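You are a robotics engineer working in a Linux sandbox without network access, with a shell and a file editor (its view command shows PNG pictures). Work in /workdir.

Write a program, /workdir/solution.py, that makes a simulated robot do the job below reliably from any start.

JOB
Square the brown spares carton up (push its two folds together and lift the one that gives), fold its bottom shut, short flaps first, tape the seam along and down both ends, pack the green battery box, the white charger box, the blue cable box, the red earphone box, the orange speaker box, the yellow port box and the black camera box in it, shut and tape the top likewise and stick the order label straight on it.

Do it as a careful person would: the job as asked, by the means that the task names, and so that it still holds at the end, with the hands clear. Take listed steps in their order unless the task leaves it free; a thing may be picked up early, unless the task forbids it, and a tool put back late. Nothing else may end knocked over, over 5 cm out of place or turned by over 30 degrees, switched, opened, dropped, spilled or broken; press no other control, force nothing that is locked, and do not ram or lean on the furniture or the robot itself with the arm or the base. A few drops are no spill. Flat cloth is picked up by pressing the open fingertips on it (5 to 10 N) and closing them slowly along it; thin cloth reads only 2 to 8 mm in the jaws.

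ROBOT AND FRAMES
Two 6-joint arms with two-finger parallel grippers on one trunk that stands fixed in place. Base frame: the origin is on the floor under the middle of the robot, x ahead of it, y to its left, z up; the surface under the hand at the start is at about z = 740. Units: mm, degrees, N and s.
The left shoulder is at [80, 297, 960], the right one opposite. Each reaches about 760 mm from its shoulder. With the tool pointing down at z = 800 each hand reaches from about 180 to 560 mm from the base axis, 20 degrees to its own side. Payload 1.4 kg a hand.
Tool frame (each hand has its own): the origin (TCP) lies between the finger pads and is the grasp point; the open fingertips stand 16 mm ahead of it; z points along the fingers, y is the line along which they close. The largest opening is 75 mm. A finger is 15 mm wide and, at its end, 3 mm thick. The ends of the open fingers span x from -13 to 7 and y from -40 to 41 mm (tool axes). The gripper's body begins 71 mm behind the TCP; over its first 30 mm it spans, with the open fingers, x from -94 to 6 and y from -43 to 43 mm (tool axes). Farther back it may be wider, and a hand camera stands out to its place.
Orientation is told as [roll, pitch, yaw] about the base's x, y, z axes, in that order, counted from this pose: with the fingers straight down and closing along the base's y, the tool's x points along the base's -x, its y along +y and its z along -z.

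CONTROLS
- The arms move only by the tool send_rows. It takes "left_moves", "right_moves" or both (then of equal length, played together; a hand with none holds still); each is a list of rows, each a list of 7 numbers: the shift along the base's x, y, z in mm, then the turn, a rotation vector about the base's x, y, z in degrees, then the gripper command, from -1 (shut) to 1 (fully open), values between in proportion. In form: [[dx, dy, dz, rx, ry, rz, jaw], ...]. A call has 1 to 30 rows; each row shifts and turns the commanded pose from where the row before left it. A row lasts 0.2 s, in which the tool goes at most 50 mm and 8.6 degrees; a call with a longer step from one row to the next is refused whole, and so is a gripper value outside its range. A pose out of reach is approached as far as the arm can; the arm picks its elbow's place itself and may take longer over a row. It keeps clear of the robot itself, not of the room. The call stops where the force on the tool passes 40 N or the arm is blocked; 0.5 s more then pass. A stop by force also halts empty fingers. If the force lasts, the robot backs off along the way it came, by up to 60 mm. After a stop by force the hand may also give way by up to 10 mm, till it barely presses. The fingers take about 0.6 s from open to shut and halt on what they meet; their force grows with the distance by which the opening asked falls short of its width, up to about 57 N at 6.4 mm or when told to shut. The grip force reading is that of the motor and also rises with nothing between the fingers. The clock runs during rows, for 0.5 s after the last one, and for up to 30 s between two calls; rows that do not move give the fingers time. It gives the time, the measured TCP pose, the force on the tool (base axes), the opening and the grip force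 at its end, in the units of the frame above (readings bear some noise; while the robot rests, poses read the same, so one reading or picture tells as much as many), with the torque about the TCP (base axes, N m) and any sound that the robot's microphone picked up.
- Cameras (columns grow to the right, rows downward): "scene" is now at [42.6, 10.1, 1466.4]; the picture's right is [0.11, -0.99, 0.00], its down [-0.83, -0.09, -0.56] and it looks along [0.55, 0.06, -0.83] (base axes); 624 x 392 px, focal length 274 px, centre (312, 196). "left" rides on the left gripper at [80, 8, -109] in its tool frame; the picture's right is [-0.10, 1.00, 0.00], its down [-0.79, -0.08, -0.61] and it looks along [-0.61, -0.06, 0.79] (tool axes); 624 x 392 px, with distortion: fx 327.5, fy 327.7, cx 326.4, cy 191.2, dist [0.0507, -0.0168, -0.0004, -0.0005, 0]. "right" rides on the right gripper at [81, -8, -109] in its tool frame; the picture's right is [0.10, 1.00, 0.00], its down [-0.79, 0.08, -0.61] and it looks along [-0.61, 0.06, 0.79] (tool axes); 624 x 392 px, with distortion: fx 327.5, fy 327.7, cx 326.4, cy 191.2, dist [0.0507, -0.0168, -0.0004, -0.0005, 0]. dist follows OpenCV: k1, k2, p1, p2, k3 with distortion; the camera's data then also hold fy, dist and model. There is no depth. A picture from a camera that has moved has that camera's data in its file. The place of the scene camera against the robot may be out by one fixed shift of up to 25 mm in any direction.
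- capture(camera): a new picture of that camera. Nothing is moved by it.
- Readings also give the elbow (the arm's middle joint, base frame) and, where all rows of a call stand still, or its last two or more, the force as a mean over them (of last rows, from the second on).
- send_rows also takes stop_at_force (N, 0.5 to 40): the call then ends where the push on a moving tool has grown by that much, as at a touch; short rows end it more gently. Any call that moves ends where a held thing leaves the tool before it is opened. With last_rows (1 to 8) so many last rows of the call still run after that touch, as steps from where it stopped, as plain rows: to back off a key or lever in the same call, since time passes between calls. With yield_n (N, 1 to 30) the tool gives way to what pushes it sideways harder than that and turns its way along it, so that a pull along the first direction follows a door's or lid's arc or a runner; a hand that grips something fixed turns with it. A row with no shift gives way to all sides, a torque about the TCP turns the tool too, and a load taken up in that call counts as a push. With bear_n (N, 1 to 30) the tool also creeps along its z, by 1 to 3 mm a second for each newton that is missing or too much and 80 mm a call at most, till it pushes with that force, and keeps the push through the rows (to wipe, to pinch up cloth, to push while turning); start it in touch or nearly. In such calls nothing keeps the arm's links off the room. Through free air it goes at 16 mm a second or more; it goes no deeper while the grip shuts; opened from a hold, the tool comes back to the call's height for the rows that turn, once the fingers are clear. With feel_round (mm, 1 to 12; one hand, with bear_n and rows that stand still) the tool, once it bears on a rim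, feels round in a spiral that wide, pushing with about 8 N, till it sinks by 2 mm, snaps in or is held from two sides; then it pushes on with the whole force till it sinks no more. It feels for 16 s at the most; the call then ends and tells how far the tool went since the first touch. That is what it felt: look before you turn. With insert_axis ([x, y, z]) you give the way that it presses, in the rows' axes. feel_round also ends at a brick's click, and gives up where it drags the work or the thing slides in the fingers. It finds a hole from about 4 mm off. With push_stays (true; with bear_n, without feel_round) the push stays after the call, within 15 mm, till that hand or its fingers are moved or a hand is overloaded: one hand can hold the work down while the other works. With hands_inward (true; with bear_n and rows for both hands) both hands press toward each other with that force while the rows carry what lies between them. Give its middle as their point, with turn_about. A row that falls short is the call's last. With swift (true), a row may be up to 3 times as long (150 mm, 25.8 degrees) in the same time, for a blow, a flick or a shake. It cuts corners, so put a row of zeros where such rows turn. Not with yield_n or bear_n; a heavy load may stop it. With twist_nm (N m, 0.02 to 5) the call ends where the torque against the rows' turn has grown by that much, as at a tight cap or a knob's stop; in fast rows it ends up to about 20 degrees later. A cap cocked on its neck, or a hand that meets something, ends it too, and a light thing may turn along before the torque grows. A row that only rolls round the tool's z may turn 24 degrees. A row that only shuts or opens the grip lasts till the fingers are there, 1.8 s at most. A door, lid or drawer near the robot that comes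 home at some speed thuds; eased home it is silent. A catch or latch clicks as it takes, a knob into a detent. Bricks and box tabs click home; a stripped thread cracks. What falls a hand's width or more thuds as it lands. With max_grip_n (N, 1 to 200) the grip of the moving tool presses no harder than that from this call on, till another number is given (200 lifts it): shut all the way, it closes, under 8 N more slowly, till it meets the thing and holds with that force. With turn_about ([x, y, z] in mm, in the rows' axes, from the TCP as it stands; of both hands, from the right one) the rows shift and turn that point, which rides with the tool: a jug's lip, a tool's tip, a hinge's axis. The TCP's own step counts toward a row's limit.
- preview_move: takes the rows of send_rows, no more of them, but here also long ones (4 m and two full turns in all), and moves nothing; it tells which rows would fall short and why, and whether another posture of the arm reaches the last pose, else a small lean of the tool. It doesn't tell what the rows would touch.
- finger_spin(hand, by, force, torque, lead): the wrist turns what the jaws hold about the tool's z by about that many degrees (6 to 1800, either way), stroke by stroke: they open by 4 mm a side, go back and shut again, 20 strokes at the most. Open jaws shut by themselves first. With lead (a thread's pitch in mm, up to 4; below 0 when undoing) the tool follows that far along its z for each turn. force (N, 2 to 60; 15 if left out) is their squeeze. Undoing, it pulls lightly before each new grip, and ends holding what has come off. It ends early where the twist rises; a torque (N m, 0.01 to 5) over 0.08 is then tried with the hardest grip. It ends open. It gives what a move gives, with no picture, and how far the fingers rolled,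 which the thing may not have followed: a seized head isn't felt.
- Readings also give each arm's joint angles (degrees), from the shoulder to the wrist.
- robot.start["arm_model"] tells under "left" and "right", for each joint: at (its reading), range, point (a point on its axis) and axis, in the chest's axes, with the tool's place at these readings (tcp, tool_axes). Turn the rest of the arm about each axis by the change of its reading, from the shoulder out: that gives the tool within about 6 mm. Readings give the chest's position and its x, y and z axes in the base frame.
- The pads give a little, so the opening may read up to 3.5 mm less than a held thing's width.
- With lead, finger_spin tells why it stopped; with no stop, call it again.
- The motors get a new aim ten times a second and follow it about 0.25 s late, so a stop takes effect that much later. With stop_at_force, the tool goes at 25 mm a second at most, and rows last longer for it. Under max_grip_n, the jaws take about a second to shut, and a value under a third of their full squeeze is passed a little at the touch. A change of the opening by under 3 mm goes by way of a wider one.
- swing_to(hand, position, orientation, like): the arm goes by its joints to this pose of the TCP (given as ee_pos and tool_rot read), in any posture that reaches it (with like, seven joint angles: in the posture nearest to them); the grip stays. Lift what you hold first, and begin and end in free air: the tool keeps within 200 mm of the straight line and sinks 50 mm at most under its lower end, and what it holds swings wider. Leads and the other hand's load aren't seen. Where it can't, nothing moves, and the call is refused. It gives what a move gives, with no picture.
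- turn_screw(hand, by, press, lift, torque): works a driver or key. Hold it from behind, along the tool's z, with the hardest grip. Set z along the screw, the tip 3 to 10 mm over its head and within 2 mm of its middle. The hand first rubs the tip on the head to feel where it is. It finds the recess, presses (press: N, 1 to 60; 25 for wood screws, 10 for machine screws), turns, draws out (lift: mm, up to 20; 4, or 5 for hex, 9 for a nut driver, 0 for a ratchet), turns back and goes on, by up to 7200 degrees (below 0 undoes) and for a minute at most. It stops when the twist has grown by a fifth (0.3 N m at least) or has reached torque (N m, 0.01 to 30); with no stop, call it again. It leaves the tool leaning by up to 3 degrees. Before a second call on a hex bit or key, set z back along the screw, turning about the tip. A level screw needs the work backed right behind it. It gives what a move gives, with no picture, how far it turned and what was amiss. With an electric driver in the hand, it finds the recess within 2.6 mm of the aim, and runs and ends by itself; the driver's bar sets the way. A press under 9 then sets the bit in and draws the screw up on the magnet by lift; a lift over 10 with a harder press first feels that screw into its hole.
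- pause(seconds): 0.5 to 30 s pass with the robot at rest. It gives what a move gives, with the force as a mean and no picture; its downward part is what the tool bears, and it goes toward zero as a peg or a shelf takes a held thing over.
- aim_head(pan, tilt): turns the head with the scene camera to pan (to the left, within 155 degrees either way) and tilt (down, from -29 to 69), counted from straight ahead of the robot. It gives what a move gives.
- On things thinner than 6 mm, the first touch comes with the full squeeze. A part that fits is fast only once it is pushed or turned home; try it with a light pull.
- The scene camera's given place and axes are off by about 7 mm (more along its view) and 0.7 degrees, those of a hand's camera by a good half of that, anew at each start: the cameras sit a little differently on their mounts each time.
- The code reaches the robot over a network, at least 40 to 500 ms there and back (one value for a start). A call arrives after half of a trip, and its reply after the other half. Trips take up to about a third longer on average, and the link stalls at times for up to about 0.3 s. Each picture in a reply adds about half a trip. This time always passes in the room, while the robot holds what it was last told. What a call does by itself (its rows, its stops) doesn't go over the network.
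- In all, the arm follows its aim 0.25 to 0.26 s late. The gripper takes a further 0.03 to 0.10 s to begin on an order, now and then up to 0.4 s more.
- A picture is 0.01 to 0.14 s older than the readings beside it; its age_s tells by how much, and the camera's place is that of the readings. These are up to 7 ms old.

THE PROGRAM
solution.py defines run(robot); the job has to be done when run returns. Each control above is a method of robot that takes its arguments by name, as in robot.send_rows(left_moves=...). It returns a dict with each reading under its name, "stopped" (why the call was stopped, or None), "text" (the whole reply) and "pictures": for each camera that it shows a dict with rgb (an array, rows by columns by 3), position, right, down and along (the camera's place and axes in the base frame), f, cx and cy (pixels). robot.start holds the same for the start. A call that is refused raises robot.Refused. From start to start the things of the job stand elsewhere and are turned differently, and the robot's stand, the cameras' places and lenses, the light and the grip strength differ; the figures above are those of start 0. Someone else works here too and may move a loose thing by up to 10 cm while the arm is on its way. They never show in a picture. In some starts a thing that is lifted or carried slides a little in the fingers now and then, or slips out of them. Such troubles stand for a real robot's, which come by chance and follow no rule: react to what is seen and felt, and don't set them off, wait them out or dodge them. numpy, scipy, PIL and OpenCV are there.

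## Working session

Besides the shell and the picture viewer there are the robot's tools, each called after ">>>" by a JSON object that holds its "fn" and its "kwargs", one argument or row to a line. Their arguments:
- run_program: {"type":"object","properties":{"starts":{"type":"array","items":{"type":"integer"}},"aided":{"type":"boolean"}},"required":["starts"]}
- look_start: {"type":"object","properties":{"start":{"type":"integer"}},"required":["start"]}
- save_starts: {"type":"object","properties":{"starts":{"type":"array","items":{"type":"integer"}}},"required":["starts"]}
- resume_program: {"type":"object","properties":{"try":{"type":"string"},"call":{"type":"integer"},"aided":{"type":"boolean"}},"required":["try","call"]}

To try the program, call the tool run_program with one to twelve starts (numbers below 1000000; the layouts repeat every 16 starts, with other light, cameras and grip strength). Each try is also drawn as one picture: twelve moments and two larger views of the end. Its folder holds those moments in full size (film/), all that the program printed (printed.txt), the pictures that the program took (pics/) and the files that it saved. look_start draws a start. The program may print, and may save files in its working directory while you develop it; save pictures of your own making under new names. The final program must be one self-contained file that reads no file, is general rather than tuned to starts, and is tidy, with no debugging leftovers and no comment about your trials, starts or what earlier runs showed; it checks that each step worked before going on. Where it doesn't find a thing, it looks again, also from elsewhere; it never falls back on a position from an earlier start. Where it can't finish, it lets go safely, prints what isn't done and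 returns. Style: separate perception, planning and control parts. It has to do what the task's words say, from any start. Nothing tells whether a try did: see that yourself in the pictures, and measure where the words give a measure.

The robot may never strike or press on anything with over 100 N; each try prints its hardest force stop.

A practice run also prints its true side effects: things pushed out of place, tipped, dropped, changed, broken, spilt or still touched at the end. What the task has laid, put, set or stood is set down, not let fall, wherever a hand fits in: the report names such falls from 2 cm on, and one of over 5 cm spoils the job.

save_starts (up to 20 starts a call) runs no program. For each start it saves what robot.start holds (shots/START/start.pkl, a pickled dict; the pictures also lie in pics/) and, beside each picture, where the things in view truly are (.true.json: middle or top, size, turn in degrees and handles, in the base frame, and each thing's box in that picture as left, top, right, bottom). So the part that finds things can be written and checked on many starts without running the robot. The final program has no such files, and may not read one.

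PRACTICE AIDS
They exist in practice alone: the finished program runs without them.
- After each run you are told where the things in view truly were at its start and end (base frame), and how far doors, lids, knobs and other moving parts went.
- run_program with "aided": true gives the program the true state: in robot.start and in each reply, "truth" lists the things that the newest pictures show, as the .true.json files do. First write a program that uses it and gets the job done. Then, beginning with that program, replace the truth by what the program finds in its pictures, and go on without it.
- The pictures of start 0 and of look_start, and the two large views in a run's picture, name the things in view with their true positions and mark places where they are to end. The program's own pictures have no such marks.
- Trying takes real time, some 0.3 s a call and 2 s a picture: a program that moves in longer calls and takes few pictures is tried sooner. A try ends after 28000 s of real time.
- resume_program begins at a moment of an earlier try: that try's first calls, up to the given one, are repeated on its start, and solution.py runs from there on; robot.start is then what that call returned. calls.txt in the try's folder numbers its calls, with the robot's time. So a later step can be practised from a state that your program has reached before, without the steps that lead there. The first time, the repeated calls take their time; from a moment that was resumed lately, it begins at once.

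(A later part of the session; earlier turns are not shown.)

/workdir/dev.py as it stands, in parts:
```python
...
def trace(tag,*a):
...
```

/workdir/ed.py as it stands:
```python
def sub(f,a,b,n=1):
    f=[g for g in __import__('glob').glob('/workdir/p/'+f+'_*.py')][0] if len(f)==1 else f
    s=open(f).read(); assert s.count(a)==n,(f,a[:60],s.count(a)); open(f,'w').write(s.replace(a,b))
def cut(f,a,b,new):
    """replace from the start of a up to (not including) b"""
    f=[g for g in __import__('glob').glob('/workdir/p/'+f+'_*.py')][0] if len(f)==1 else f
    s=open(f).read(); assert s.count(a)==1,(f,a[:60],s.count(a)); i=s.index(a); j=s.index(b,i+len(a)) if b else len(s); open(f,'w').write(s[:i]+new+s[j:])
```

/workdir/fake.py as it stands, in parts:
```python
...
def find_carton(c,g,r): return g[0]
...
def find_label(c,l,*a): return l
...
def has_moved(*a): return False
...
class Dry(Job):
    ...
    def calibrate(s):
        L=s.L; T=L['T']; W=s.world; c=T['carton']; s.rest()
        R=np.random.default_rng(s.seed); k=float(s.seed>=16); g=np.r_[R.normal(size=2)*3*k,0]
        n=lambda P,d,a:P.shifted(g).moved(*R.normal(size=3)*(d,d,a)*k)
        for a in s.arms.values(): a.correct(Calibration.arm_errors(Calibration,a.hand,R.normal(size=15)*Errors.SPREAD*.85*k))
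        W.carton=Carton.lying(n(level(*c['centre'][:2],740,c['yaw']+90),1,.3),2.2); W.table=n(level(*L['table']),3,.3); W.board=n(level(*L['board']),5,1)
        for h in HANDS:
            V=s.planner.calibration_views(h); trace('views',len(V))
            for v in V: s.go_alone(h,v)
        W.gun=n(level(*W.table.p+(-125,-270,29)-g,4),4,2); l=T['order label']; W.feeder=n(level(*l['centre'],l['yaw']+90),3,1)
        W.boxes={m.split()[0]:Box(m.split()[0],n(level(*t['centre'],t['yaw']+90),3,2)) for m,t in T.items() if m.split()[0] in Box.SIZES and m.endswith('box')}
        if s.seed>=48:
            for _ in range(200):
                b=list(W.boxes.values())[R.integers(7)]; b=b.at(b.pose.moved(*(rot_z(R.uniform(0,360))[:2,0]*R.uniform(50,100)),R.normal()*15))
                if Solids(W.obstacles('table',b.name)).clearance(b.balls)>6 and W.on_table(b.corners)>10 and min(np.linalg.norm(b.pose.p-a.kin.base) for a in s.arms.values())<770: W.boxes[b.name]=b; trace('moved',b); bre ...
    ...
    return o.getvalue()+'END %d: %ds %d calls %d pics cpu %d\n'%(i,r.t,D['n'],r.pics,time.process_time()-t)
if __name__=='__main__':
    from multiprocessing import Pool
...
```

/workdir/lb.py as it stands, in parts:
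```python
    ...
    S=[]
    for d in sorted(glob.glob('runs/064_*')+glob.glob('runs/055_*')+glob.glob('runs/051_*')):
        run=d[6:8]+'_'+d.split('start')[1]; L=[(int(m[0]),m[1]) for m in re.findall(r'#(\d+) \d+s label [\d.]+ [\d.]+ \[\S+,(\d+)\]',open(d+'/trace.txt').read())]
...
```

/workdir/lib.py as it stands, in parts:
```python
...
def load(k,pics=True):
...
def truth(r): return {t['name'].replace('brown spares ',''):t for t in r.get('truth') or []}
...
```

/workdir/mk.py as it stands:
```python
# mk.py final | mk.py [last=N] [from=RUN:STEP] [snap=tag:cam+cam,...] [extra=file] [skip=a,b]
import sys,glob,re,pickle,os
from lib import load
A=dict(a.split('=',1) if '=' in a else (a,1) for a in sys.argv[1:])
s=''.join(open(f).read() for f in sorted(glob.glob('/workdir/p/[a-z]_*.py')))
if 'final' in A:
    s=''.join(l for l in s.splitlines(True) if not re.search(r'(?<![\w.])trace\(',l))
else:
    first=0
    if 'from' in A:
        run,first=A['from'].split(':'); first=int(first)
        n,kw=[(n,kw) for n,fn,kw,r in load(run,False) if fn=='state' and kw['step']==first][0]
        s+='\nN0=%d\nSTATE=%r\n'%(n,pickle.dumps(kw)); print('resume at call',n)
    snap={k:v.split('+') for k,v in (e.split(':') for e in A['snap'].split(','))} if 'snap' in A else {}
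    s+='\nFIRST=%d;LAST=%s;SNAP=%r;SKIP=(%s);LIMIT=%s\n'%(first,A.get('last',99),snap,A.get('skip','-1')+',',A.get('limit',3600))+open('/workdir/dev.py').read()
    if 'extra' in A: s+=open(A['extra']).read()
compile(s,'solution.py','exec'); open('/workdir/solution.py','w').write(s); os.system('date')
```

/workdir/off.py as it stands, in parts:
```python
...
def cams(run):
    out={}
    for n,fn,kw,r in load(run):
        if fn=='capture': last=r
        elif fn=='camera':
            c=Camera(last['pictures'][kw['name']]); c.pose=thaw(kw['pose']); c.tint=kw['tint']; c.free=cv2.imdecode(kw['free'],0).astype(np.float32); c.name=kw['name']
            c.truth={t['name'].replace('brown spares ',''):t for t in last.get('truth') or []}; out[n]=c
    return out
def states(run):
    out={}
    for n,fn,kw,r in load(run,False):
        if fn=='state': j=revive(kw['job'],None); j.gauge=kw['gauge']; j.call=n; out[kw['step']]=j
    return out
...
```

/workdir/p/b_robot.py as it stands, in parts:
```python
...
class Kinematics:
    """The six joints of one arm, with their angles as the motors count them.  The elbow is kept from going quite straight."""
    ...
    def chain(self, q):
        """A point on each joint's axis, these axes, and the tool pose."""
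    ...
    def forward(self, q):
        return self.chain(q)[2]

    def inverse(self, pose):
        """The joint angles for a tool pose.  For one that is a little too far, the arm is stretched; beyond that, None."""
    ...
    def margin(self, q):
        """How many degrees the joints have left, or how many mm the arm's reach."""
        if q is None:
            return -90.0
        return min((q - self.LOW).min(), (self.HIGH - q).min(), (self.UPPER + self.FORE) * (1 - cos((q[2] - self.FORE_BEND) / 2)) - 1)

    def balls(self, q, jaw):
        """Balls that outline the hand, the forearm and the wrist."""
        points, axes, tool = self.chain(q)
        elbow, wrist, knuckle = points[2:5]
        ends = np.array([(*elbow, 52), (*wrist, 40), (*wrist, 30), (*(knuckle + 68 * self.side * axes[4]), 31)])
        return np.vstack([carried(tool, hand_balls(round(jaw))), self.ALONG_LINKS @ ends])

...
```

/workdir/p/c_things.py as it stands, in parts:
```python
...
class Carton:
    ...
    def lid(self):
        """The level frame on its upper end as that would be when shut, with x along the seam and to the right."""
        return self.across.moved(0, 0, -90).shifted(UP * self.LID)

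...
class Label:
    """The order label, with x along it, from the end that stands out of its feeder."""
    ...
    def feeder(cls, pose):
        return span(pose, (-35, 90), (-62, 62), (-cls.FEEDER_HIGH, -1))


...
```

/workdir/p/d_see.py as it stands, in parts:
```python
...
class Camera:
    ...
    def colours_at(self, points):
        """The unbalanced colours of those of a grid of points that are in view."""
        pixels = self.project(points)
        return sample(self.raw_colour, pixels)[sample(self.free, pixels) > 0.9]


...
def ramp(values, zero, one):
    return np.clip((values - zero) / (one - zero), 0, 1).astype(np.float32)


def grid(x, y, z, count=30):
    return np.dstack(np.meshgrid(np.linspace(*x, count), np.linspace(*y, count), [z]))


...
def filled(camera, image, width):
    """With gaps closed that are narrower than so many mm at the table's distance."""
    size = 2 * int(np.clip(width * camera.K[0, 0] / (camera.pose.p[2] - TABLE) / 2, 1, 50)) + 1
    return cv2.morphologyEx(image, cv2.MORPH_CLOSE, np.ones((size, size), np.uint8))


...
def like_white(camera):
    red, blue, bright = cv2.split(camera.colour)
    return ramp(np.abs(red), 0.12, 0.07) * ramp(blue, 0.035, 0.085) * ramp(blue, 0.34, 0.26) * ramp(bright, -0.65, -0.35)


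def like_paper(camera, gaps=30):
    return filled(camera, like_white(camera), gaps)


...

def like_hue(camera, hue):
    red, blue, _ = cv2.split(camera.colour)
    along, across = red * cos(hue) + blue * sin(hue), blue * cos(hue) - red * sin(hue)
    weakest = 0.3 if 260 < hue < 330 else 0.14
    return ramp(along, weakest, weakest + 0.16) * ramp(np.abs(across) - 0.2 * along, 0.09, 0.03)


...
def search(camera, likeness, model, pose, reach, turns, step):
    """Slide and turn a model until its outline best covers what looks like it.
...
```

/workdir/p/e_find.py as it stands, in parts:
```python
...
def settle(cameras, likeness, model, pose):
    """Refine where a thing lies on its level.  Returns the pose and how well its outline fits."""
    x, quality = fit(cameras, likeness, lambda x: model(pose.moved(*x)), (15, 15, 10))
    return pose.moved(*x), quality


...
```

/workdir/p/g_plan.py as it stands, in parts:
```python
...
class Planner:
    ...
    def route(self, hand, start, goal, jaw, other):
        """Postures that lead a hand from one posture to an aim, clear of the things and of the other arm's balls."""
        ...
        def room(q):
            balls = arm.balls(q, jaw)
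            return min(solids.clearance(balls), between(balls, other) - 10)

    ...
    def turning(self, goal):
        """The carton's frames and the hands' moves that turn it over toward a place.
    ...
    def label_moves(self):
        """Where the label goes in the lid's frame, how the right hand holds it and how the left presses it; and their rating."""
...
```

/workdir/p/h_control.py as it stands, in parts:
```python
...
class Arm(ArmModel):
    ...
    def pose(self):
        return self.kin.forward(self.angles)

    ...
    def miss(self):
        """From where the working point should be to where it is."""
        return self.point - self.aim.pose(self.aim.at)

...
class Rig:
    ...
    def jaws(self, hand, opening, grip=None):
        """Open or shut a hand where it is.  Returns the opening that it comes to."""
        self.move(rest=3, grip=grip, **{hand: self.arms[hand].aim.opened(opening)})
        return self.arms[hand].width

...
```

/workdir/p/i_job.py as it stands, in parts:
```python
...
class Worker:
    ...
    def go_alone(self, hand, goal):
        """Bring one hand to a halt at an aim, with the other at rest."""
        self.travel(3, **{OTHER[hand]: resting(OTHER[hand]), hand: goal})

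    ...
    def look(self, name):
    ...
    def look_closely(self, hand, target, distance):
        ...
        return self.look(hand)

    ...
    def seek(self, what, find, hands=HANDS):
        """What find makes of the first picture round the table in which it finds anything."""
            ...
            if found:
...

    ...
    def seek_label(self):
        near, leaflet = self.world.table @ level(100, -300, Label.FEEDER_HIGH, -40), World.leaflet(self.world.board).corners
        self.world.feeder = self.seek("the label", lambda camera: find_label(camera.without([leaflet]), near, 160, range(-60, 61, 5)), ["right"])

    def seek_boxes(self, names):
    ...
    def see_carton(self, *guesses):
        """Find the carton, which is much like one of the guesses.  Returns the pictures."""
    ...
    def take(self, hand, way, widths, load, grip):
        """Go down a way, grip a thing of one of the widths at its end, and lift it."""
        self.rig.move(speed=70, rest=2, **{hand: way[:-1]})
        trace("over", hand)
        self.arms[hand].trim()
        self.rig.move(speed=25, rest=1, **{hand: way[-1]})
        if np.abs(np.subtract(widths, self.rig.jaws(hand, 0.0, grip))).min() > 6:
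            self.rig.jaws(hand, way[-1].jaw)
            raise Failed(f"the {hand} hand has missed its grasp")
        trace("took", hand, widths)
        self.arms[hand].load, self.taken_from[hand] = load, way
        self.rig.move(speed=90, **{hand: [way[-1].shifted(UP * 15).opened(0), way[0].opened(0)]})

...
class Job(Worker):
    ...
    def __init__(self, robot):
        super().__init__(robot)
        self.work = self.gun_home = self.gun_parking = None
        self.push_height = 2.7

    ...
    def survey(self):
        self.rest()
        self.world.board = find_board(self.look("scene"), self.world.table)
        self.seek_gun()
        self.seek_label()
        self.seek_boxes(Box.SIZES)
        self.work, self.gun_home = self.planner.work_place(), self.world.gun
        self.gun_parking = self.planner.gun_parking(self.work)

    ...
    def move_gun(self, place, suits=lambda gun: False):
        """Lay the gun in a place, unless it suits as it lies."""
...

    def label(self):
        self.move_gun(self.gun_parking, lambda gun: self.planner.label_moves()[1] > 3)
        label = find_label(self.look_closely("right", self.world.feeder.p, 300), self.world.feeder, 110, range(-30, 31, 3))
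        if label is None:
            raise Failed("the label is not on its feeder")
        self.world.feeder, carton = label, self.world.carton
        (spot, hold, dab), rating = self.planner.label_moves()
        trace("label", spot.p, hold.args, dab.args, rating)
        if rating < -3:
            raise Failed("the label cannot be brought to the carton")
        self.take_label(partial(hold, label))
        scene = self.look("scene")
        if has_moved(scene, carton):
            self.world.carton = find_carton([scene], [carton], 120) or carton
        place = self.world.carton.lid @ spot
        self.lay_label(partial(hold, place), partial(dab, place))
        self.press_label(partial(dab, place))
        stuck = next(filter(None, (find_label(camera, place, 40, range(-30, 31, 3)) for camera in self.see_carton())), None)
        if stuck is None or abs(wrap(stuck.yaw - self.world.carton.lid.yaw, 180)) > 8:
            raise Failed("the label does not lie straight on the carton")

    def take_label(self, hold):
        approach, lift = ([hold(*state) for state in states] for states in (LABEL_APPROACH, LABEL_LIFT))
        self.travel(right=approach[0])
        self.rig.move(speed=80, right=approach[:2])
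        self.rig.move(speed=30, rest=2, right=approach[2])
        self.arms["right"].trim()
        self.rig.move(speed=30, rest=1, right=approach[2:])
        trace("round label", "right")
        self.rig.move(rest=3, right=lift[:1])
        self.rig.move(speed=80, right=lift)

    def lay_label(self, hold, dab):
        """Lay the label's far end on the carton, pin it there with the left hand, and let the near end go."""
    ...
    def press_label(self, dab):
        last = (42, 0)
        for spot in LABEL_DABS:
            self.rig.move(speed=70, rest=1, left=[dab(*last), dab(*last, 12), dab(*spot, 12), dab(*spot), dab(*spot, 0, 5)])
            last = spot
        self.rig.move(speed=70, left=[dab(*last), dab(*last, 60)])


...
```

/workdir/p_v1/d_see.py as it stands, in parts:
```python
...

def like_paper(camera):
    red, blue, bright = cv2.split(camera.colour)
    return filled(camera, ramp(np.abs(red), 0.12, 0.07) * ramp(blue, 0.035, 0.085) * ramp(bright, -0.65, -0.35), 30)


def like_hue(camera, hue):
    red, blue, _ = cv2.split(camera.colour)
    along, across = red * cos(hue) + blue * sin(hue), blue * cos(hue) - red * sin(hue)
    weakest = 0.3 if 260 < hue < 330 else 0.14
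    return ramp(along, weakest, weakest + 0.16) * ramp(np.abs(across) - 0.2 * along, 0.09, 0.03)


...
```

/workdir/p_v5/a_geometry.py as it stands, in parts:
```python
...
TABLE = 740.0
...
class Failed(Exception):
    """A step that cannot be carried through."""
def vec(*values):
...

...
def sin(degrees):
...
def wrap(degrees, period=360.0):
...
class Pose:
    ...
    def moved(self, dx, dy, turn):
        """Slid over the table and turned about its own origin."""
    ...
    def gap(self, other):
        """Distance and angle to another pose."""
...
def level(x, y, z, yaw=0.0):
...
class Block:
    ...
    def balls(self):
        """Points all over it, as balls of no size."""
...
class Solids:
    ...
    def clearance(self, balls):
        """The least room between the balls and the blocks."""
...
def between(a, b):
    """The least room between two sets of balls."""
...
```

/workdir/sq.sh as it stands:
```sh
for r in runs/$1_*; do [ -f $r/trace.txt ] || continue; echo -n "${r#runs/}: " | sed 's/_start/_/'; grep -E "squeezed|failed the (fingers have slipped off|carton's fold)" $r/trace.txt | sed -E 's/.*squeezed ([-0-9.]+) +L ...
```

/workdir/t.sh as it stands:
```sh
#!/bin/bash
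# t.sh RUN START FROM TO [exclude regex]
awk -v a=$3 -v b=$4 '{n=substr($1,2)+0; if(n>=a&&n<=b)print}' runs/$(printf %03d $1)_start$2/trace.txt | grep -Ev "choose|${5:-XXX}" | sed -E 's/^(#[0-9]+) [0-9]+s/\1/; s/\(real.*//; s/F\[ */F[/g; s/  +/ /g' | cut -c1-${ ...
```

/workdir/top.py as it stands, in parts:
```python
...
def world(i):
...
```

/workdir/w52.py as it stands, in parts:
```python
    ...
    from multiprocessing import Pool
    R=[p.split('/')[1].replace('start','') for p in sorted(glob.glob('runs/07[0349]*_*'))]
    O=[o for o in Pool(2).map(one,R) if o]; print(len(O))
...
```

View /workdir/pics/o.png

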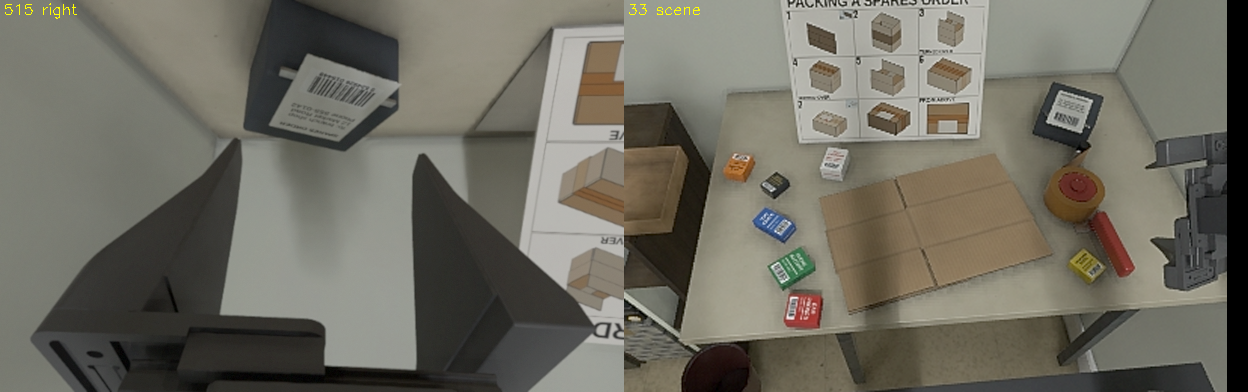

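```bash
cd /workdir && grep -n "def find_label" -A10 p/e_find.py; cat > w54.py <<'E'
import glob,re,pickle
from off import *
def one(run):
    try:
        ns=[int(m[1]) for l in open('runs/'+run.replace('_','_start')+'/trace.txt') if (m:=re.match(r'#(\d+) \d+s label \d',l))]
        S=states(run); j=S[2]; C=cams(run)
    except Exception as e: return None
    out=[]
    for n in ns:
        for k in range(n-2,n+1):
            if k in C and 'order label' in C[k].truth and (k==n or n==ns[-1]): c=C[k]; c.rgb=np.uint8(c.rgb); out.append((run,k,c,C[k].truth['order label'],j.world.table))
    return out
if __name__=='__main__':
    from multiprocessing import Pool
    R=[p.split('/')[1].replace('start','') for p in sorted(glob.glob('runs/07[0349]*_*')+glob.glob('runs/081_*')+glob.glob('runs/064_*'))]
    O=sum([o for o in Pool(2).map(one,R) if o],[]); O=list({o[:2]:o for o in O}.values()); pickle.dump(O,open('label.pkl','wb')); print(len(O))
E
OMP_NUM_THREADS=1 timeout 550 python3 w54.py; cat > w55.py <<'E'
import pickle
from off import *
R={}
for run,n,c,t,table in pickle.load(open('label.pkl','rb')):
    c.rgb=np.float32(c.rgb); T=level(*t['centre'],t['yaw']+90); cs=c.colours_at(T(grid((-35,35),(-25,25),0)))-c.tint
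    if len(cs)<400: continue
    cs=cs[cs[:,2]>np.median(cs[:,2])]
    tb=c.colours_at(level(*T.p[:2],TABLE)(grid((-200,100),(-100,200),0)))-c.tint; tb=tb[(abs(tb[:,0])<.08)&(abs(tb[:,1])<.15)&(tb[:,2]>-.6)]
    R.setdefault((c.name,T.p[2]>830),[]).append([*np.median(cs,0),*np.median(tb,0),np.median(cs[:,1])-np.median(tb[:,1])])
np.set_printoptions(precision=2)
for k,v in R.items(): print(k,len(v)); print(np.nanpercentile(v,(0,10,50,90,100),axis=0))
E
OMP_NUM_THREADS=1 timeout 550 python3 w55.py
```

```text
114:def find_label(camera, near, reach, turns):
115-    score, label = search(camera, like_label(camera), Label.parts, near, reach, turns, 3)
116-    label, quality = settle([camera], like_label, Label.parts, label)
117-    trace("label", score, quality, label)
118-    return label if score > 0.33 and quality > 0.4 else None
119-
120-
121-def find_box(camera, box, reach):
122-    """A box that lies within reach of where it is thought to be.  Returns a score (1 at best) and the box in its place."""
123-    def parts(pose):
124-        return [box.at(pose).corners]
337
('scene', np.False_) 107
[[-0.06  0.1   0.16 -0.01 -0.01 -0.16  0.09]
 [-0.06  0.11  0.23 -0.01 -0.01 -0.11  0.1 ]
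 [-0.05  0.12  0.34 -0.    0.01 -0.02  0.12]
 [-0.05  0.14  0.48 -0.    0.01  0.15  0.13]
 [-0.05  0.15  0.57  0.    0.04  0.2   0.14]]
('right', np.False_) 64
[[-0.06  0.04 -0.27 -0.03 -0.02 -0.24 -0.  ]
 [-0.05  0.05 -0.13 -0.02 -0.01 -0.16  0.04]
 [-0.05  0.1   0.07 -0.01  0.01 -0.08  0.08]
 [-0.05  0.12  0.35 -0.    0.07  0.01  0.12]
 [-0.04  0.13  0.42  0.    0.09  0.14  0.14]]
('scene', np.True_) 55
[[-0.07  0.09  0.04 -0.   -0.04 -0.15  0.09]
 [-0.06  0.12  0.26  0.   -0.   -0.07  0.11]
 [-0.05  0.14  0.54  0.01  0.    0.02  0.13]
 [-0.05  0.15  0.72  0.01  0.01  0.13  0.15]
 [-0.05  0.16  0.76  0.03  0.02  0.19  0.19]]
('left', np.True_) 55
[[-0.09  0.08  0.03  0.01 -0.03 -0.34  0.09]
 [-0.05  0.1   0.16  0.01 -0.03 -0.29  0.11]
 [-0.05  0.12  0.42  0.01 -0.01 -0.16  0.14]
 [-0.04  0.13  0.51  0.02 -0.   -0.05  0.15]
 [-0.04  0.15  0.62  0.02  0.   -0.    0.17]]
('right', np.True_) 55
[[-0.07  0.08  0.02 -0.01 -0.01 -0.15  0.08]
 [-0.05  0.1   0.21 -0.   -0.01 -0.12  0.1 ]
 [-0.05  0.12  0.41  0.   -0.   -0.04  0.12]
 [-0.04  0.14  0.5   0.01  0.01  0.04  0.14]
 [-0.03  0.16  0.56  0.01  0.02  0.12  0.16]]
```

```bash
cd /workdir && cat > w56.py <<'E'
import pickle
from off import *
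G=find_label.__globals__; old=G['like_label']
def new(camera,a=0.05,b=0.095):
    red, blue, bright = cv2.split(camera.colour)
    return filled(camera, ramp(np.abs(red), 0.13, 0.08) * ramp(blue - red, a, b) * ramp(blue, 0.34, 0.26) * ramp(bright, -0.65, -0.35), 10)
def one(o):
    run,n,c,t,table=o; c.rgb=np.float32(c.rgb); T=level(*t['centre'],t['yaw']+90); out=[]
    for f in (old,new,lambda c:new(c,.06,.12)):
        s,l=search(c,f(c),Label.parts,T.moved(5,5,4),110 if T.p[2]<830 else 40,range(-30,31,3),3); l,q=settle([c],f,Label.parts,l)
        out.append([s,q,np.linalg.norm(l.p-T.p),abs(wrap(l.yaw-T.yaw,180))])
    return (c.name,T.p[2]>830),out
if __name__=='__main__':
    from multiprocessing import Pool
    R={}
    for k,o in Pool(2).map(one,pickle.load(open('label.pkl','rb'))): R.setdefault(k,[]).append(o)
    np.set_printoptions(precision=2)
    for k,v in R.items():
        v=np.array(v); print(k)
        for i in range(3): print('  score',np.percentile(v[:,i,0],(0,5,50)),'q',np.percentile(v[:,i,1],(0,5,50)),'e',np.percentile(v[:,i,2],(50,100)),'a',np.percentile(v[:,i,3],(50,100)))
E
OMP_NUM_THREADS=1 timeout 550 python3 w56.py
```

```text
('scene', np.False_)
  score [0.73 0.75 0.89] q [0.67 0.82 1.  ] e [ 4.24 22.05] a [0.31 1.09]
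  score [0.7  0.72 0.88] q [0.57 0.66 1.  ] e [ 4.25 22.04] a [0.31 1.09]
  score [0.72 0.73 0.89] q [0.69 0.83 1.  ] e [ 4.23 22.05] a [0.32 1.07]
('right', np.False_)
  score [0.2  0.28 0.81] q [0.36 0.58 0.86] e [  2.76 132.84] a [ 0.32 35.87]
  score [0.35 0.75 0.81] q [0.2  0.59 0.78] e [  2.76 130.47] a [0.34 3.88]
  score [0.34 0.53 0.82] q [0.27 0.64 0.8 ] e [  2.75 131.  ] a [ 0.33 24.96]
('scene', np.True_)
  score [0.82 0.84 0.88] q [0.93 0.96 1.  ] e [ 2.75 17.93] a [0.24 0.95]
  score [0.82 0.82 0.86] q [0.94 0.96 1.  ] e [ 2.76 17.93] a [0.29 0.94]
  score [0.79 0.8  0.84] q [0.93 0.95 1.  ] e [ 2.71 17.93] a [0.3  0.94]
('left', np.True_)
  score [0.72 0.76 0.82] q [0.9  0.92 0.94] e [ 6.47 18.08] a [0.66 1.7 ]
  score [0.75 0.77 0.81] q [0.89 0.91 0.94] e [ 6.39 18.07] a [0.7  1.55]
  score [0.73 0.73 0.78] q [0.88 0.9  0.93] e [ 6.33 18.03] a [0.73 1.54]
('right', np.True_)
  score [0.69 0.76 0.82] q [0.71 0.91 0.98] e [ 6.41 17.71] a [0.38 1.21]
  score [0.72 0.75 0.81] q [0.7  0.9  0.97] e [ 6.3  17.71] a [0.37 1.21]
  score [0.7  0.72 0.79] q [0.68 0.89 0.96] e [ 6.25 17.72] a [0.37 1.22]
```

```bash
cd /workdir && cat > e1.py <<'E'
from ed import *
cut('d','def like_paper(','def like_hue','''def like_paper(camera):
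    return filled(camera, like_white(camera), 30)


def like_label(camera):
    """With its print filled in, but not the rim of its feeder."""
    red, blue, bright = cv2.split(camera.colour)
    return filled(camera, ramp(np.abs(red), 0.13, 0.08) * ramp(blue - red, 0.05, 0.1) * ramp(blue, 0.34, 0.26) * ramp(bright, -0.65, -0.35), 10)


''')
cut('i','    def label(self):','    def take_label','''    def label(self):
        self.move_gun(self.gun_parking, lambda gun: self.planner.label_moves()[1] > 3)
        if self.labelling is None or self.stuck_label() is None:
            self.bring_label()
        spot, _, dab = self.labelling
        self.press_label(partial(dab, self.world.carton.lid @ spot))
        stuck = self.stuck_label()
        if stuck is None or abs(wrap(stuck.yaw - self.world.carton.lid.yaw, 180)) > 8:
            raise Failed("the label does not lie straight on the carton")

    def stuck_label(self):
        """Where the label lies on the carton, or None."""
        cameras, place = self.see_carton(), self.world.carton.lid @ self.labelling[0]
        return next(filter(None, (find_label(camera, place, 40, range(-30, 31, 3)) for camera in cameras)), None)

    def bring_label(self):
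        world, carton = self.world, self.world.carton
        seen = find_label(self.look_closely("right", world.feeder.p, 300), world.feeder, 110, range(-30, 31, 3))
        world.feeder = seen or self.seek_label()
        self.labelling, rating = self.planner.label_moves()
        spot, hold, dab = self.labelling
        trace("label", spot.p, hold.args, dab.args, rating)
        if rating < -3:
            raise Failed("the label cannot be brought to the carton")
        self.take_label(partial(hold, world.feeder))
        scene = self.look("scene")
        if has_moved(scene, carton):
            world.carton = find_carton([scene], [carton], 120) or carton
        self.lay_label(partial(hold, world.carton.lid @ spot), partial(dab, world.carton.lid @ spot))

''')
sub('i','''        self.world.feeder = self.seek("the label",''','''        return self.seek("the label",''')
sub('i','''        self.seek_label()
        self.seek_boxes(Box''','''        self.world.feeder = self.seek_label()
        self.seek_boxes(Box''')
sub('i','''        last = (42, 0)
''','''        last = (42, 0)
        if self.arms["left"].aim.pose.gap(dab(*last).pose)[0] > 5:
            self.go_alone("left", dab(*last, 25))
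''')
E
PYTHONPATH=. python3 e1.py; grep -n "__len__\|__bool__" p/a_geometry.py; cat > w57.py <<'E'
from off import *
for n,fn,kw,r in load('081_115',False):
    if fn=='send_rows' and 351<=n<=354: print(n,r['left_gripper_width'],r['left_gripper_force'],r['left_ee_pos'],r['left_wrist_force'],r['left_tool_rot'])
j=states('081_103')[4]; P=j.planner
fr,pi=P.turning(j.work.p); a=j.arms['right']; l=j.arms['left']
g=pi['right'](*fr[0],0,35); pl=P.route('left',l.wanted,pi['left'](*fr[0],0,35),75,a.balls(a.wanted,75))
path=P.route('right',a.wanted,g,75,l.balls(pl[-1],0))
for q in path[::4]: b=a.kin.inverse(a.kin.forward(q)); print(q,b,round(a.kin.margin(b)))
E
OMP_NUM_THREADS=1 timeout 100 python3 w57.py
```

```text
351 74.6 0.0 [499.4, 234.1, 795.1] [-0.4, -1.1, 2.0] [1.0, -2.1, 104.9]
352 74.3 0.0 [499.5, 234.0, 785.3] [-2.6, 0.0, 10.3] [1.4, -2.2, 104.9]
353 0.2 39.6 [528.4, 236.4, 784.3] [0.4, 0.0, 7.2] [-4.9, -0.3, 105.6]
354 74.0 0.0 [515.7, 234.1, 782.2] [-2.1, 0.2, 7.8] [-1.9, -0.4, 105.3]
[  -9.1  -35.   108.8   76.3   60.5 -100.4] [  -9.1  -35.   108.8   76.3   60.5 -100.4] 12
[  -9.1  -41.1   99.6   76.3   60.5 -100.4] [  -9.1  -41.1   99.6   76.3   60.5 -100.4] 12
[  -9.1  -47.2   90.4   76.3   60.5 -100.4] [  -9.1  -47.2   90.4   76.3   60.5 -100.4] 12
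[  -9.1  -53.3   81.3   76.3   60.5 -100.4] [ 170.9  -19.4   86.1 -168.7  116.3   79.6] -81
[ -9.1 -44.9  89.4  60.5  59.6 -88.9] [ -9.1 -44.9  89.4  60.5  59.6 -88.9] 28
[ -9.1 -36.4  97.4  44.7  58.7 -77.4] [ -9.1 -36.4  97.4  44.7  58.7 -77.4] 41
[ -9.1 -27.9 105.5  28.9  57.8 -65.9] [ -9.1 -27.9 105.5  28.9  57.8 -65.9] 52
[ -9.1 -19.5 113.6  13.1  56.9 -54.4] [ -9.1 -19.5 113.6  13.1  56.9 -54.4] 55
[ -9.1 -11.  121.7  -2.7  56.  -42.9] [ -9.1 -11.  121.7  -2.7  56.  -42.9] 53
[ -9.1  -2.6 129.8 -18.5  55.1 -31.4] [ -9.1  -2.6 129.8 -18.5  55.1 -31.4] 45
[ -9.1   5.9 137.8 -34.3  54.2 -20. ] [ -9.1   5.9 137.8 -34.3  54.2 -20. ] 37
[ -9.1  14.3 145.9 -50.2  53.3  -8.5] [ -9.1  14.3 145.9 -50.2  53.3  -8.5] 29
[ -9.1  22.8 154.  -66.   52.4   3. ] [ -9.1  22.8 154.  -66.   52.4   3. ] 21
```

```bash
cd /workdir && W=150 ./t.sh 81 115 370 380; grep calibration runs/081_start115/trace.txt | cut -c1-400; cat > w57.py <<'E'
from off import *
for n,fn,kw,r in load('081_115',False):
    if fn=='send_rows' and 371<=n<=378: print(n,r['left_gripper_width'],r['left_gripper_force'],r['left_ee_pos'],r['left_wrist_force'],r['left_tool_rot'])
E
OMP_NUM_THREADS=1 timeout 100 python3 w57.py; grep -n "^def reaching" -A10 p/f_moves.py | head -14
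```

```text
#370 boxes (0.76 red502,232(e3,-3,0/1))
#373 box (0.89 red499,237(e0,1,0/0))
#374 over L(miss[1,2,1] F[-0.1 -0.4 -0.3] w74.2)
#376 took L(miss[-1,2,-1] F[0. -0.3 0.2] w50.3) (52 58 52 28)
#378 check 0.71 0.71 [372,-22,792] h-91 Z[0,0,1] a87 f[2,0,1,1] TRUE e[0,1,0] r[0,0,-1] a88 fb90 lb90
#29 64s calibration (6 6) 0.95 gauge[-1,-1,0] table[574,-188,740] [-0.6  0.1  0.1 -2.2 -1.   1.3][-9,1,1] [-0.5 -0.1 -0.2 -1.7  0.7 -0.6][-8,5,1]
371 74.2 0.0 [491.3, 225.7, 865.4] [-3.7, 1.1, -0.7] [-0.7, 0.2, 94.9]
372 74.2 0.1 [507.8, 227.1, 839.2] [-4.8, 0.5, 0.7] [0.2, -1.9, 107.4]
374 74.2 0.1 [500.9, 235.6, 793.5] [0.4, -0.9, 3.1] [1.0, -2.1, 106.1]
375 74.2 0.1 [500.0, 235.1, 767.6] [0.9, -0.6, 1.9] [1.3, -2.2, 106.1]
376 50.3 29.6 [499.1, 235.6, 765.4] [0.3, 0.6, 1.5] [1.5, -2.2, 106.2]
377 50.3 29.3 [501.4, 235.8, 833.8] [-0.1, -0.9, -2.3] [1.5, -2.2, 106.2]
131:def reaching_gun(gun, grasp):
132-    """The aims well over the gun's handle, just over it and round it."""
133-    return [Aim((gun @ grasp).shifted(UP * high), 48) for high in (90, 38, 0)]
134-
135-
136-def taping(grasp, lid, along, high, lean, push_along=0.0, push_up=0.0, aside=0.0):
137-    """The gun upright over the seam, leaning toward the robot, with its roller's axle at a place in the lid's frame.
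138-
139-    On the upright carton it goes no lower than to where the bottom's tape ends.
140-    """
141-    R = lid.R @ axes_along((0, -1, 0), (sin(lean), 0, -cos(lean)))
--
176:def reaching(box, grasp, room=22.0):
177-    """The aims well over a box, just over it and round it."""
```

```bash
cd /workdir && cat > e1.py <<'E'
from ed import *
sub('i','self.work = self.gun_home = self.gun_parking = None','self.work = self.gun_home = self.gun_parking = self.labelling = None')
sub('i','''        if np.abs(np.subtract(widths, self.rig.jaws(hand, 0.0, grip))).min() > 6:''','''        if self.arms[hand].miss[2] > 13 or np.abs(np.subtract(widths, self.rig.jaws(hand, 0.0, grip))).min() > 6:''')
sub('b','''    def balls(self, q, jaw):
        """Balls that outline the hand, the f''','''    def outreach(self, q):
        """How far the wrist is in front of the first joint's axis."""
        return 20 + self.UPPER * sin(q[1]) + self.FORE * sin(q[1] + q[2] - self.FORE_BEND) + self.WRIST * sin(q[1] + q[2] + q[3])

    def balls(self, q, jaw):
        """Balls that outline the hand, the f''')
sub('g','''            return min(solids.clearance(balls), between(balls, other) - 10)''','''            return min(solids.clearance(balls), between(balls, other) - 10, arm.kin.outreach(q))''')
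E
PYTHONPATH=. python3 e1.py; grep -n "def revive" -A14 dev.py; python3 - <<'E'
from off import *
k=Kinematics('right')
for q in (vec(-9,-35,108.8,76,60,-100),vec(-9.1,-53.3,81.3,76.3,60.5,-100.4)): print(k.outreach(q),k.chain(q)[0][4]-k.base)
E
python3 mk.py from=081_122:3 last=3 snap=squeezed:right+scene,overbent:right+scene,failed:right+scene limit=900
```

```text
24:def revive(state,robot):
25-    job=thaw(state); job.rig.robot=robot; job.arms=job.rig.arms; job.planner=Planner(job.world,job.arms)
26-    for a in job.arms.values(): a.__dict__.setdefault("lag",np.zeros(6))
27-    return job
28-def _put(name,kw,r):
29-    if D['f']: pickle.dump((D['n'],name,kw,r),D['f']); D['f'].flush()
30-KNOWN=('time_s','left_','right_','chest','head pan','left joints','right joints','stops so far')
31-class Logged:
32-    def __init__(s,robot): s._r=robot; s.start=robot.start; s.Refused=robot.Refused; s._log('start',{},robot.start)
33-    def _log(s,name,kw,r):
34-        d=dict(r); d['pictures']={c:dict(p,rgb=cv2.imencode('.png',p['rgb'])[1]) for c,p in r.get('pictures',{}).items()}; _put(name,kw,d)
35-        D['time']=r.get('time_s',D['time'])
36-        if name not in('capture','start'):
37-            D['T']={}; extra=[l for l in r['text'].split('\n') if not l.startswith(KNOWN)]
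38-            if extra: say('!!',' | '.join(extra)[:260],loud=any('heard: rip' not in e and 'heard: snap' not in e for e in extra))
124.33178348245849 [122.8 -19.4 278.3]
-57.917928645235065 [-57.2   9.2 384. ]
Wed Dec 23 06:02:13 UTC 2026
resume at call 64
```

>>> {"fn": "resume_program", "kwargs": {
  "try": "081_start122",
  "call": 64,
  "aided": true
}}

```text
start 122: the program ran to its end; ended at 199 s after 37 calls; force stops 0; side effects: none; picture: runs/082_start122/film.png
truly, at the start (base frame, mm): brown spares carton middle [435.0, 95.0, 742.0], turned -90.0 degrees; green battery box middle [506.0, 274.0, 749.0], turned 47.0 degrees; brown spares carton inside top [390.0, 95.0, 828.0], turned -90.0 degrees; white charger box middle [635.0, 372.0, 757.0], turned 108.0 degrees; blue cable box middle [637.0, 126.0, 752.0], turned 145.0 degrees; red earphone box middle [317.0, 343.0, 754.0], turned -175.0 degrees; orange speaker box middle [418.0, 407.0, 753.0], turned 38.0 degrees; yellow port box middle [334.0, -258.0, 750.0], turned -87.0 degrees; black camera box middle [650.0, 221.0, 751.0], turned -41.0 degrees; brown spares carton back bottom flap middle [341.0, -75.0, 752.0], turned to 0.0 degrees (shut 90.0, open 0.0); brown spares carton back wall middle [435.0, -75.0, 752.0], turned to 178.0 degrees (shut 90.0, open 0.0); brown spares carton front bottom flap middle [341.0, 95.0, 742.0], turned to 0.0 degrees (shut 90.0, open 0.0); brown spares carton left bottom flap middle [345.0, 130.0, 749.0], turned to 0.0 degrees (shut 90.0, open 0.0); brown spares carton left wall middle [435.0, 130.0, 749.0], turned to 2.0 degrees (shut 90.0, open 0.0); brown spares carton back top flap middle [529.0, -75.0, 752.0], turned to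 0.0 degrees (shut 90.0, open 0.0); brown spares carton left top flap middle [525.0, 130.0, 749.0], turned to 0.0 degrees (shut 90.0, open 0.0)
truly, at the end (base frame, mm): brown spares carton middle [435.0, 34.0, 742.0], turned -88.0 degrees; green battery box middle [315.0, 442.0, 749.0], turned 85.0 degrees; brown spares carton inside top [390.0, 32.0, 828.0], turned -88.0 degrees; white charger box middle [635.0, 372.0, 757.0], turned 108.0 degrees; blue cable box middle [637.0, 126.0, 752.0], turned 145.0 degrees; red earphone box middle [317.0, 343.0, 754.0], turned -175.0 degrees; orange speaker box middle [418.0, 407.0, 753.0], turned 38.0 degrees; yellow port box middle [441.0, -438.0, 750.0], turned -111.0 degrees; black camera box middle [650.0, 221.0, 751.0], turned -41.0 degrees; order label middle [671.0, -288.0, 815.0], turned -132.0 degrees; brown spares carton left bottom flap middle [340.0, 158.0, 828.0], turned to -0.0 degrees (shut 90.0, open 0.0); brown spares carton back bottom flap middle [341.0, 42.0, 915.0], turned to 0.0 degrees (shut 90.0, open 0.0); brown spares carton left wall middle [430.0, 161.0, 828.0], turned to 93.7 degrees (shut 90.0, open 0.0); brown spares carton back wall middle [434.0, 45.0, 915.0], turned to 86.3 degrees (shut 90.0, open 0.0); brown spares carton right bottom flap middle [349.0, -86.0, 828.0], turned to 0.0 degrees (shut 90.0, open 0.0); brown spares carton right wall middle [439.0, -82.0, 829.0], turned to 93.7 degrees (shut 90.0, open 0.0)
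truly, parts that move: brown spares carton back bottom flap turns from 90 (shut) to 0 (open) degrees: 0 at the start, 0 to 0 on the way, 0 at the end; brown spares carton back wall turns from 90 (shut) to 0 (open) degrees: 178 at the start, 45 to 178 on the way, 86.3 at the end; brown spares carton front bottom flap turns from 90 (shut) to 0 (open) degrees: 0 at the start, 0 to 0.2 on the way, 0.2 at the end; brown spares carton left bottom flap turns from 90 (shut) to 0 (open) degrees: 0 at the start, 0 to 0 on the way, -0 at the end; brown spares carton left wall turns from 90 (shut) to 0 (open) degrees: 2 at the start, 2 to 135 on the way, 93.7 at the end; brown spares carton back top flap turns from 90 (shut) to 0 (open) degrees: 0 at the start, 0 to 0 on the way, 0 at the end; brown spares carton left top flap turns from 90 (shut) to 0 (open) degrees: 0 at the start, 0 to 0 on the way, -0 at the end; brown spares carton front top flap turns from 90 (shut) to 0 (open) degrees: 0 at the start, 0 to 0.1 on the way, 0.1 at the end
#101 198s end real 61 cpu 1
```

```bash
cd /workdir && W=150 ./t.sh 82 122 0 400 'box|route|brk' | head -26
```

```text
#64 == 3 square the carton up 
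#67 slid L(miss[-2,-5,4] F[0.2 0.2 -2.1] w7.2)
#72 carton 3 0.91 0.70 [433,30,747] h-90 Z[1,0,0] a2 f[0,0,0,0] TRUE e[-2,-1,0] r[0,0,0] a2 
#72 squaring (-10) (-20 24) [0,0,0] 11
#74 check 0.83 0.83 [433,30,747] h-90 Z[1,0,0] a2 f[0,0,0,0] TRUE e[-2,0,0] r[0,0,0] a2 
#77 squeezed 1.70 L(miss[-4,8,2] F[0.8 -7.9 -3.7] w0.4) R(miss[-2,9,1] F[-0.6 3.5 3. ] w48.0)
#79 snap [435,40,747] h-90 Z[57,0,0] a2 
#80 squeezed 1.70 L(miss[-4,8,1] F[0.8 -7.5 -2.9] w0.4) R(miss[0,-11,3] F[1.4 8.6 -5.9] w47.9)
#82 snap [436,64,803] h-89 Z[57,0,0] a44 
#83 squeezed 1.70 L(miss[-4,7,1] F[1.1 -6.6 -2.9] w0.4) R(miss[1,-13,4] F[1.5 8.2 -6.9] w47.8)
#85 snap [436,74,813] h-89 Z[57,0,0] a53 
#86 squeezed 1.70 L(miss[-2,19,-7] F[1. -9.4 -3. ] w0.4) R(miss[1,-12,5] F[1.6 8.1 -7. ] w47.8)
#88 snap [437,74,818] h-89 Z[57,0,0] a56 
#89 squeezed 1.70 L(miss[-1,4,-2] F[0.1 -3.3 1. ] w0.4) R(miss[10,17,18] F[0.1 1.4 -4.9] w47.6)
#91 snap [440,63,839] h-88 Z[57,1,0] a101 
#93 overbent R(miss[-4,1,4] F[1. 0.4 -6.3] w48.0)
#95 snap [437,106,803] h-88 Z[57,1,0] a135 
#101 carton 3 0.84 0.62 [432,37,828] h-89 Z[1,0,0] a94 f[0,0,0,0] TRUE e[-2,-2,0] r[0,0,-1] a93 
#101 end real 61 cpu 1
```

```bash
cd /workdir && grep -E "^#(82|83|8[4-9]|9[0-9]) " runs/081_start122/trace.txt | cut -c1-170 | head -8; OMP_NUM_THREADS=1 python3 w45.py 081_122 right 82,83 9 | sed 's/plate.*//' | cut -c1-200;  python3 v.py 082_122 3 0.8 90 91 95
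```

```text
#83 166s !! stopped in row 8 (right hand): the force on the tool passed its limit at 40 N (the readings are from after the stop); the commanded pose is now the measured o
#83 166s failed stopped in row 8 (right hand): the force on the tool passed its limit at 40 N (the readings are from after the stop); the commanded pose is now the measur
#95 183s carton 3 0.65 0.25 [431,8,783] h-92 Z[1,0,0] a27 f[0,0,0,0] TRUE e[-3,-20,-26] r[0,0,0] a49 
#95 183s carton 3 0.87 0.72 [432,26,806] h-92 Z[1,0,0] a47 f[0,0,0,0] TRUE e[-2,-2,-3] r[0,0,0] a49 
#96 183s gun 1 0.82 0.94 0.90 [448,-303,769]/5(e-1,6,0/0)
#96 183s squaring (-10) (-32 24) [-12,0,0] 11
#98 189s check 0.70 0.70 [438,32,806] h-92 Z[1,0,0] a47 f[0,0,0,0] TRUE e[4,5,-3] r[0,0,0] a49 
  r 1 [402,-43,905] q [29,22,99,33,78,30] step [-11,-10,-16,-3,3,0] 
  r 2 [392,-52,888] q [29,23,100,35,78,29] step [-11,-10,-16,-3,3,0] 
  r 3 [392,-52,888] q [29,23,100,35,78,29] step [0,0,0,0,0,0] 
  r 4 [392,-52,888] q [29,23,100,35,78,29] step [0,0,0,0,0,0] 
  r 5 [392,-52,888] q [29,23,100,35,78,29] step [0,0,0,0,0,0] 
  r 6 [392,-52,888] q [29,23,100,35,78,29] step [0,0,0,0,0,0] 
  r 7 [392,-52,888] q [29,23,100,35,78,29] step [0,0,0,0,0,0] 
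  r 8 [392,-52,888] q [29,23,100,35,78,29] step [0,0,0,0,0,0] 
  r 9 [392,-52,888] q [29,23,100,35,78,29] step [0,0,0,0,0,0] 
081_122 82 11 meas [423,-31,941] q [29,19,98,29,76,29] gap [64.9 12.9] [-32,-21,-52] F [-1.6, -1.6, 9.7] None
  r 1 [392,-52,888] q [29,23,100,35,78,29] step [0,0,0,0,0,0] 
  r 2 [392,-44,887] q [31,24,99,36,80,31] step [1,8,-1,-1,0,0] 
  r 3 [393,-35,886] q [32,25,97,36,81,32] step [1,8,-1,-1,0,0] 
  r 4 [394,-27,885] q [33,26,96,37,83,33] step [1,8,-1,-1,0,0] 
  r 5 [395,-18,883] q [34,28,94,37,84,34] step [1,9,-2,-1,0,0] 
  r 6 [396,-10,881] q [36,29,92,37,85,35] step [1,9,-2,-1,0,0] 
  r 7 [398,-1,879] q [37,30,91,37,86,36] step [1,9,-2,-1,0,0] 
  r 8 [399,7,876] q [38,32,89,37,87,37] step [1,8,-3,-1,0,0] 
  r 9 [400,15,873] q [39,33,88,37,88,38] step [1,8,-3,-1,0,0] 
081_122 83 13 meas [419,7,919] q [34,25,92,31,81,34] gap [76.7 12.6] [-15,40,-64] F [1.4, 1.5, 1.3] stopped in row 8 (right hand): the force on the tool passed its limit at 40 N (the readings are from
3
```

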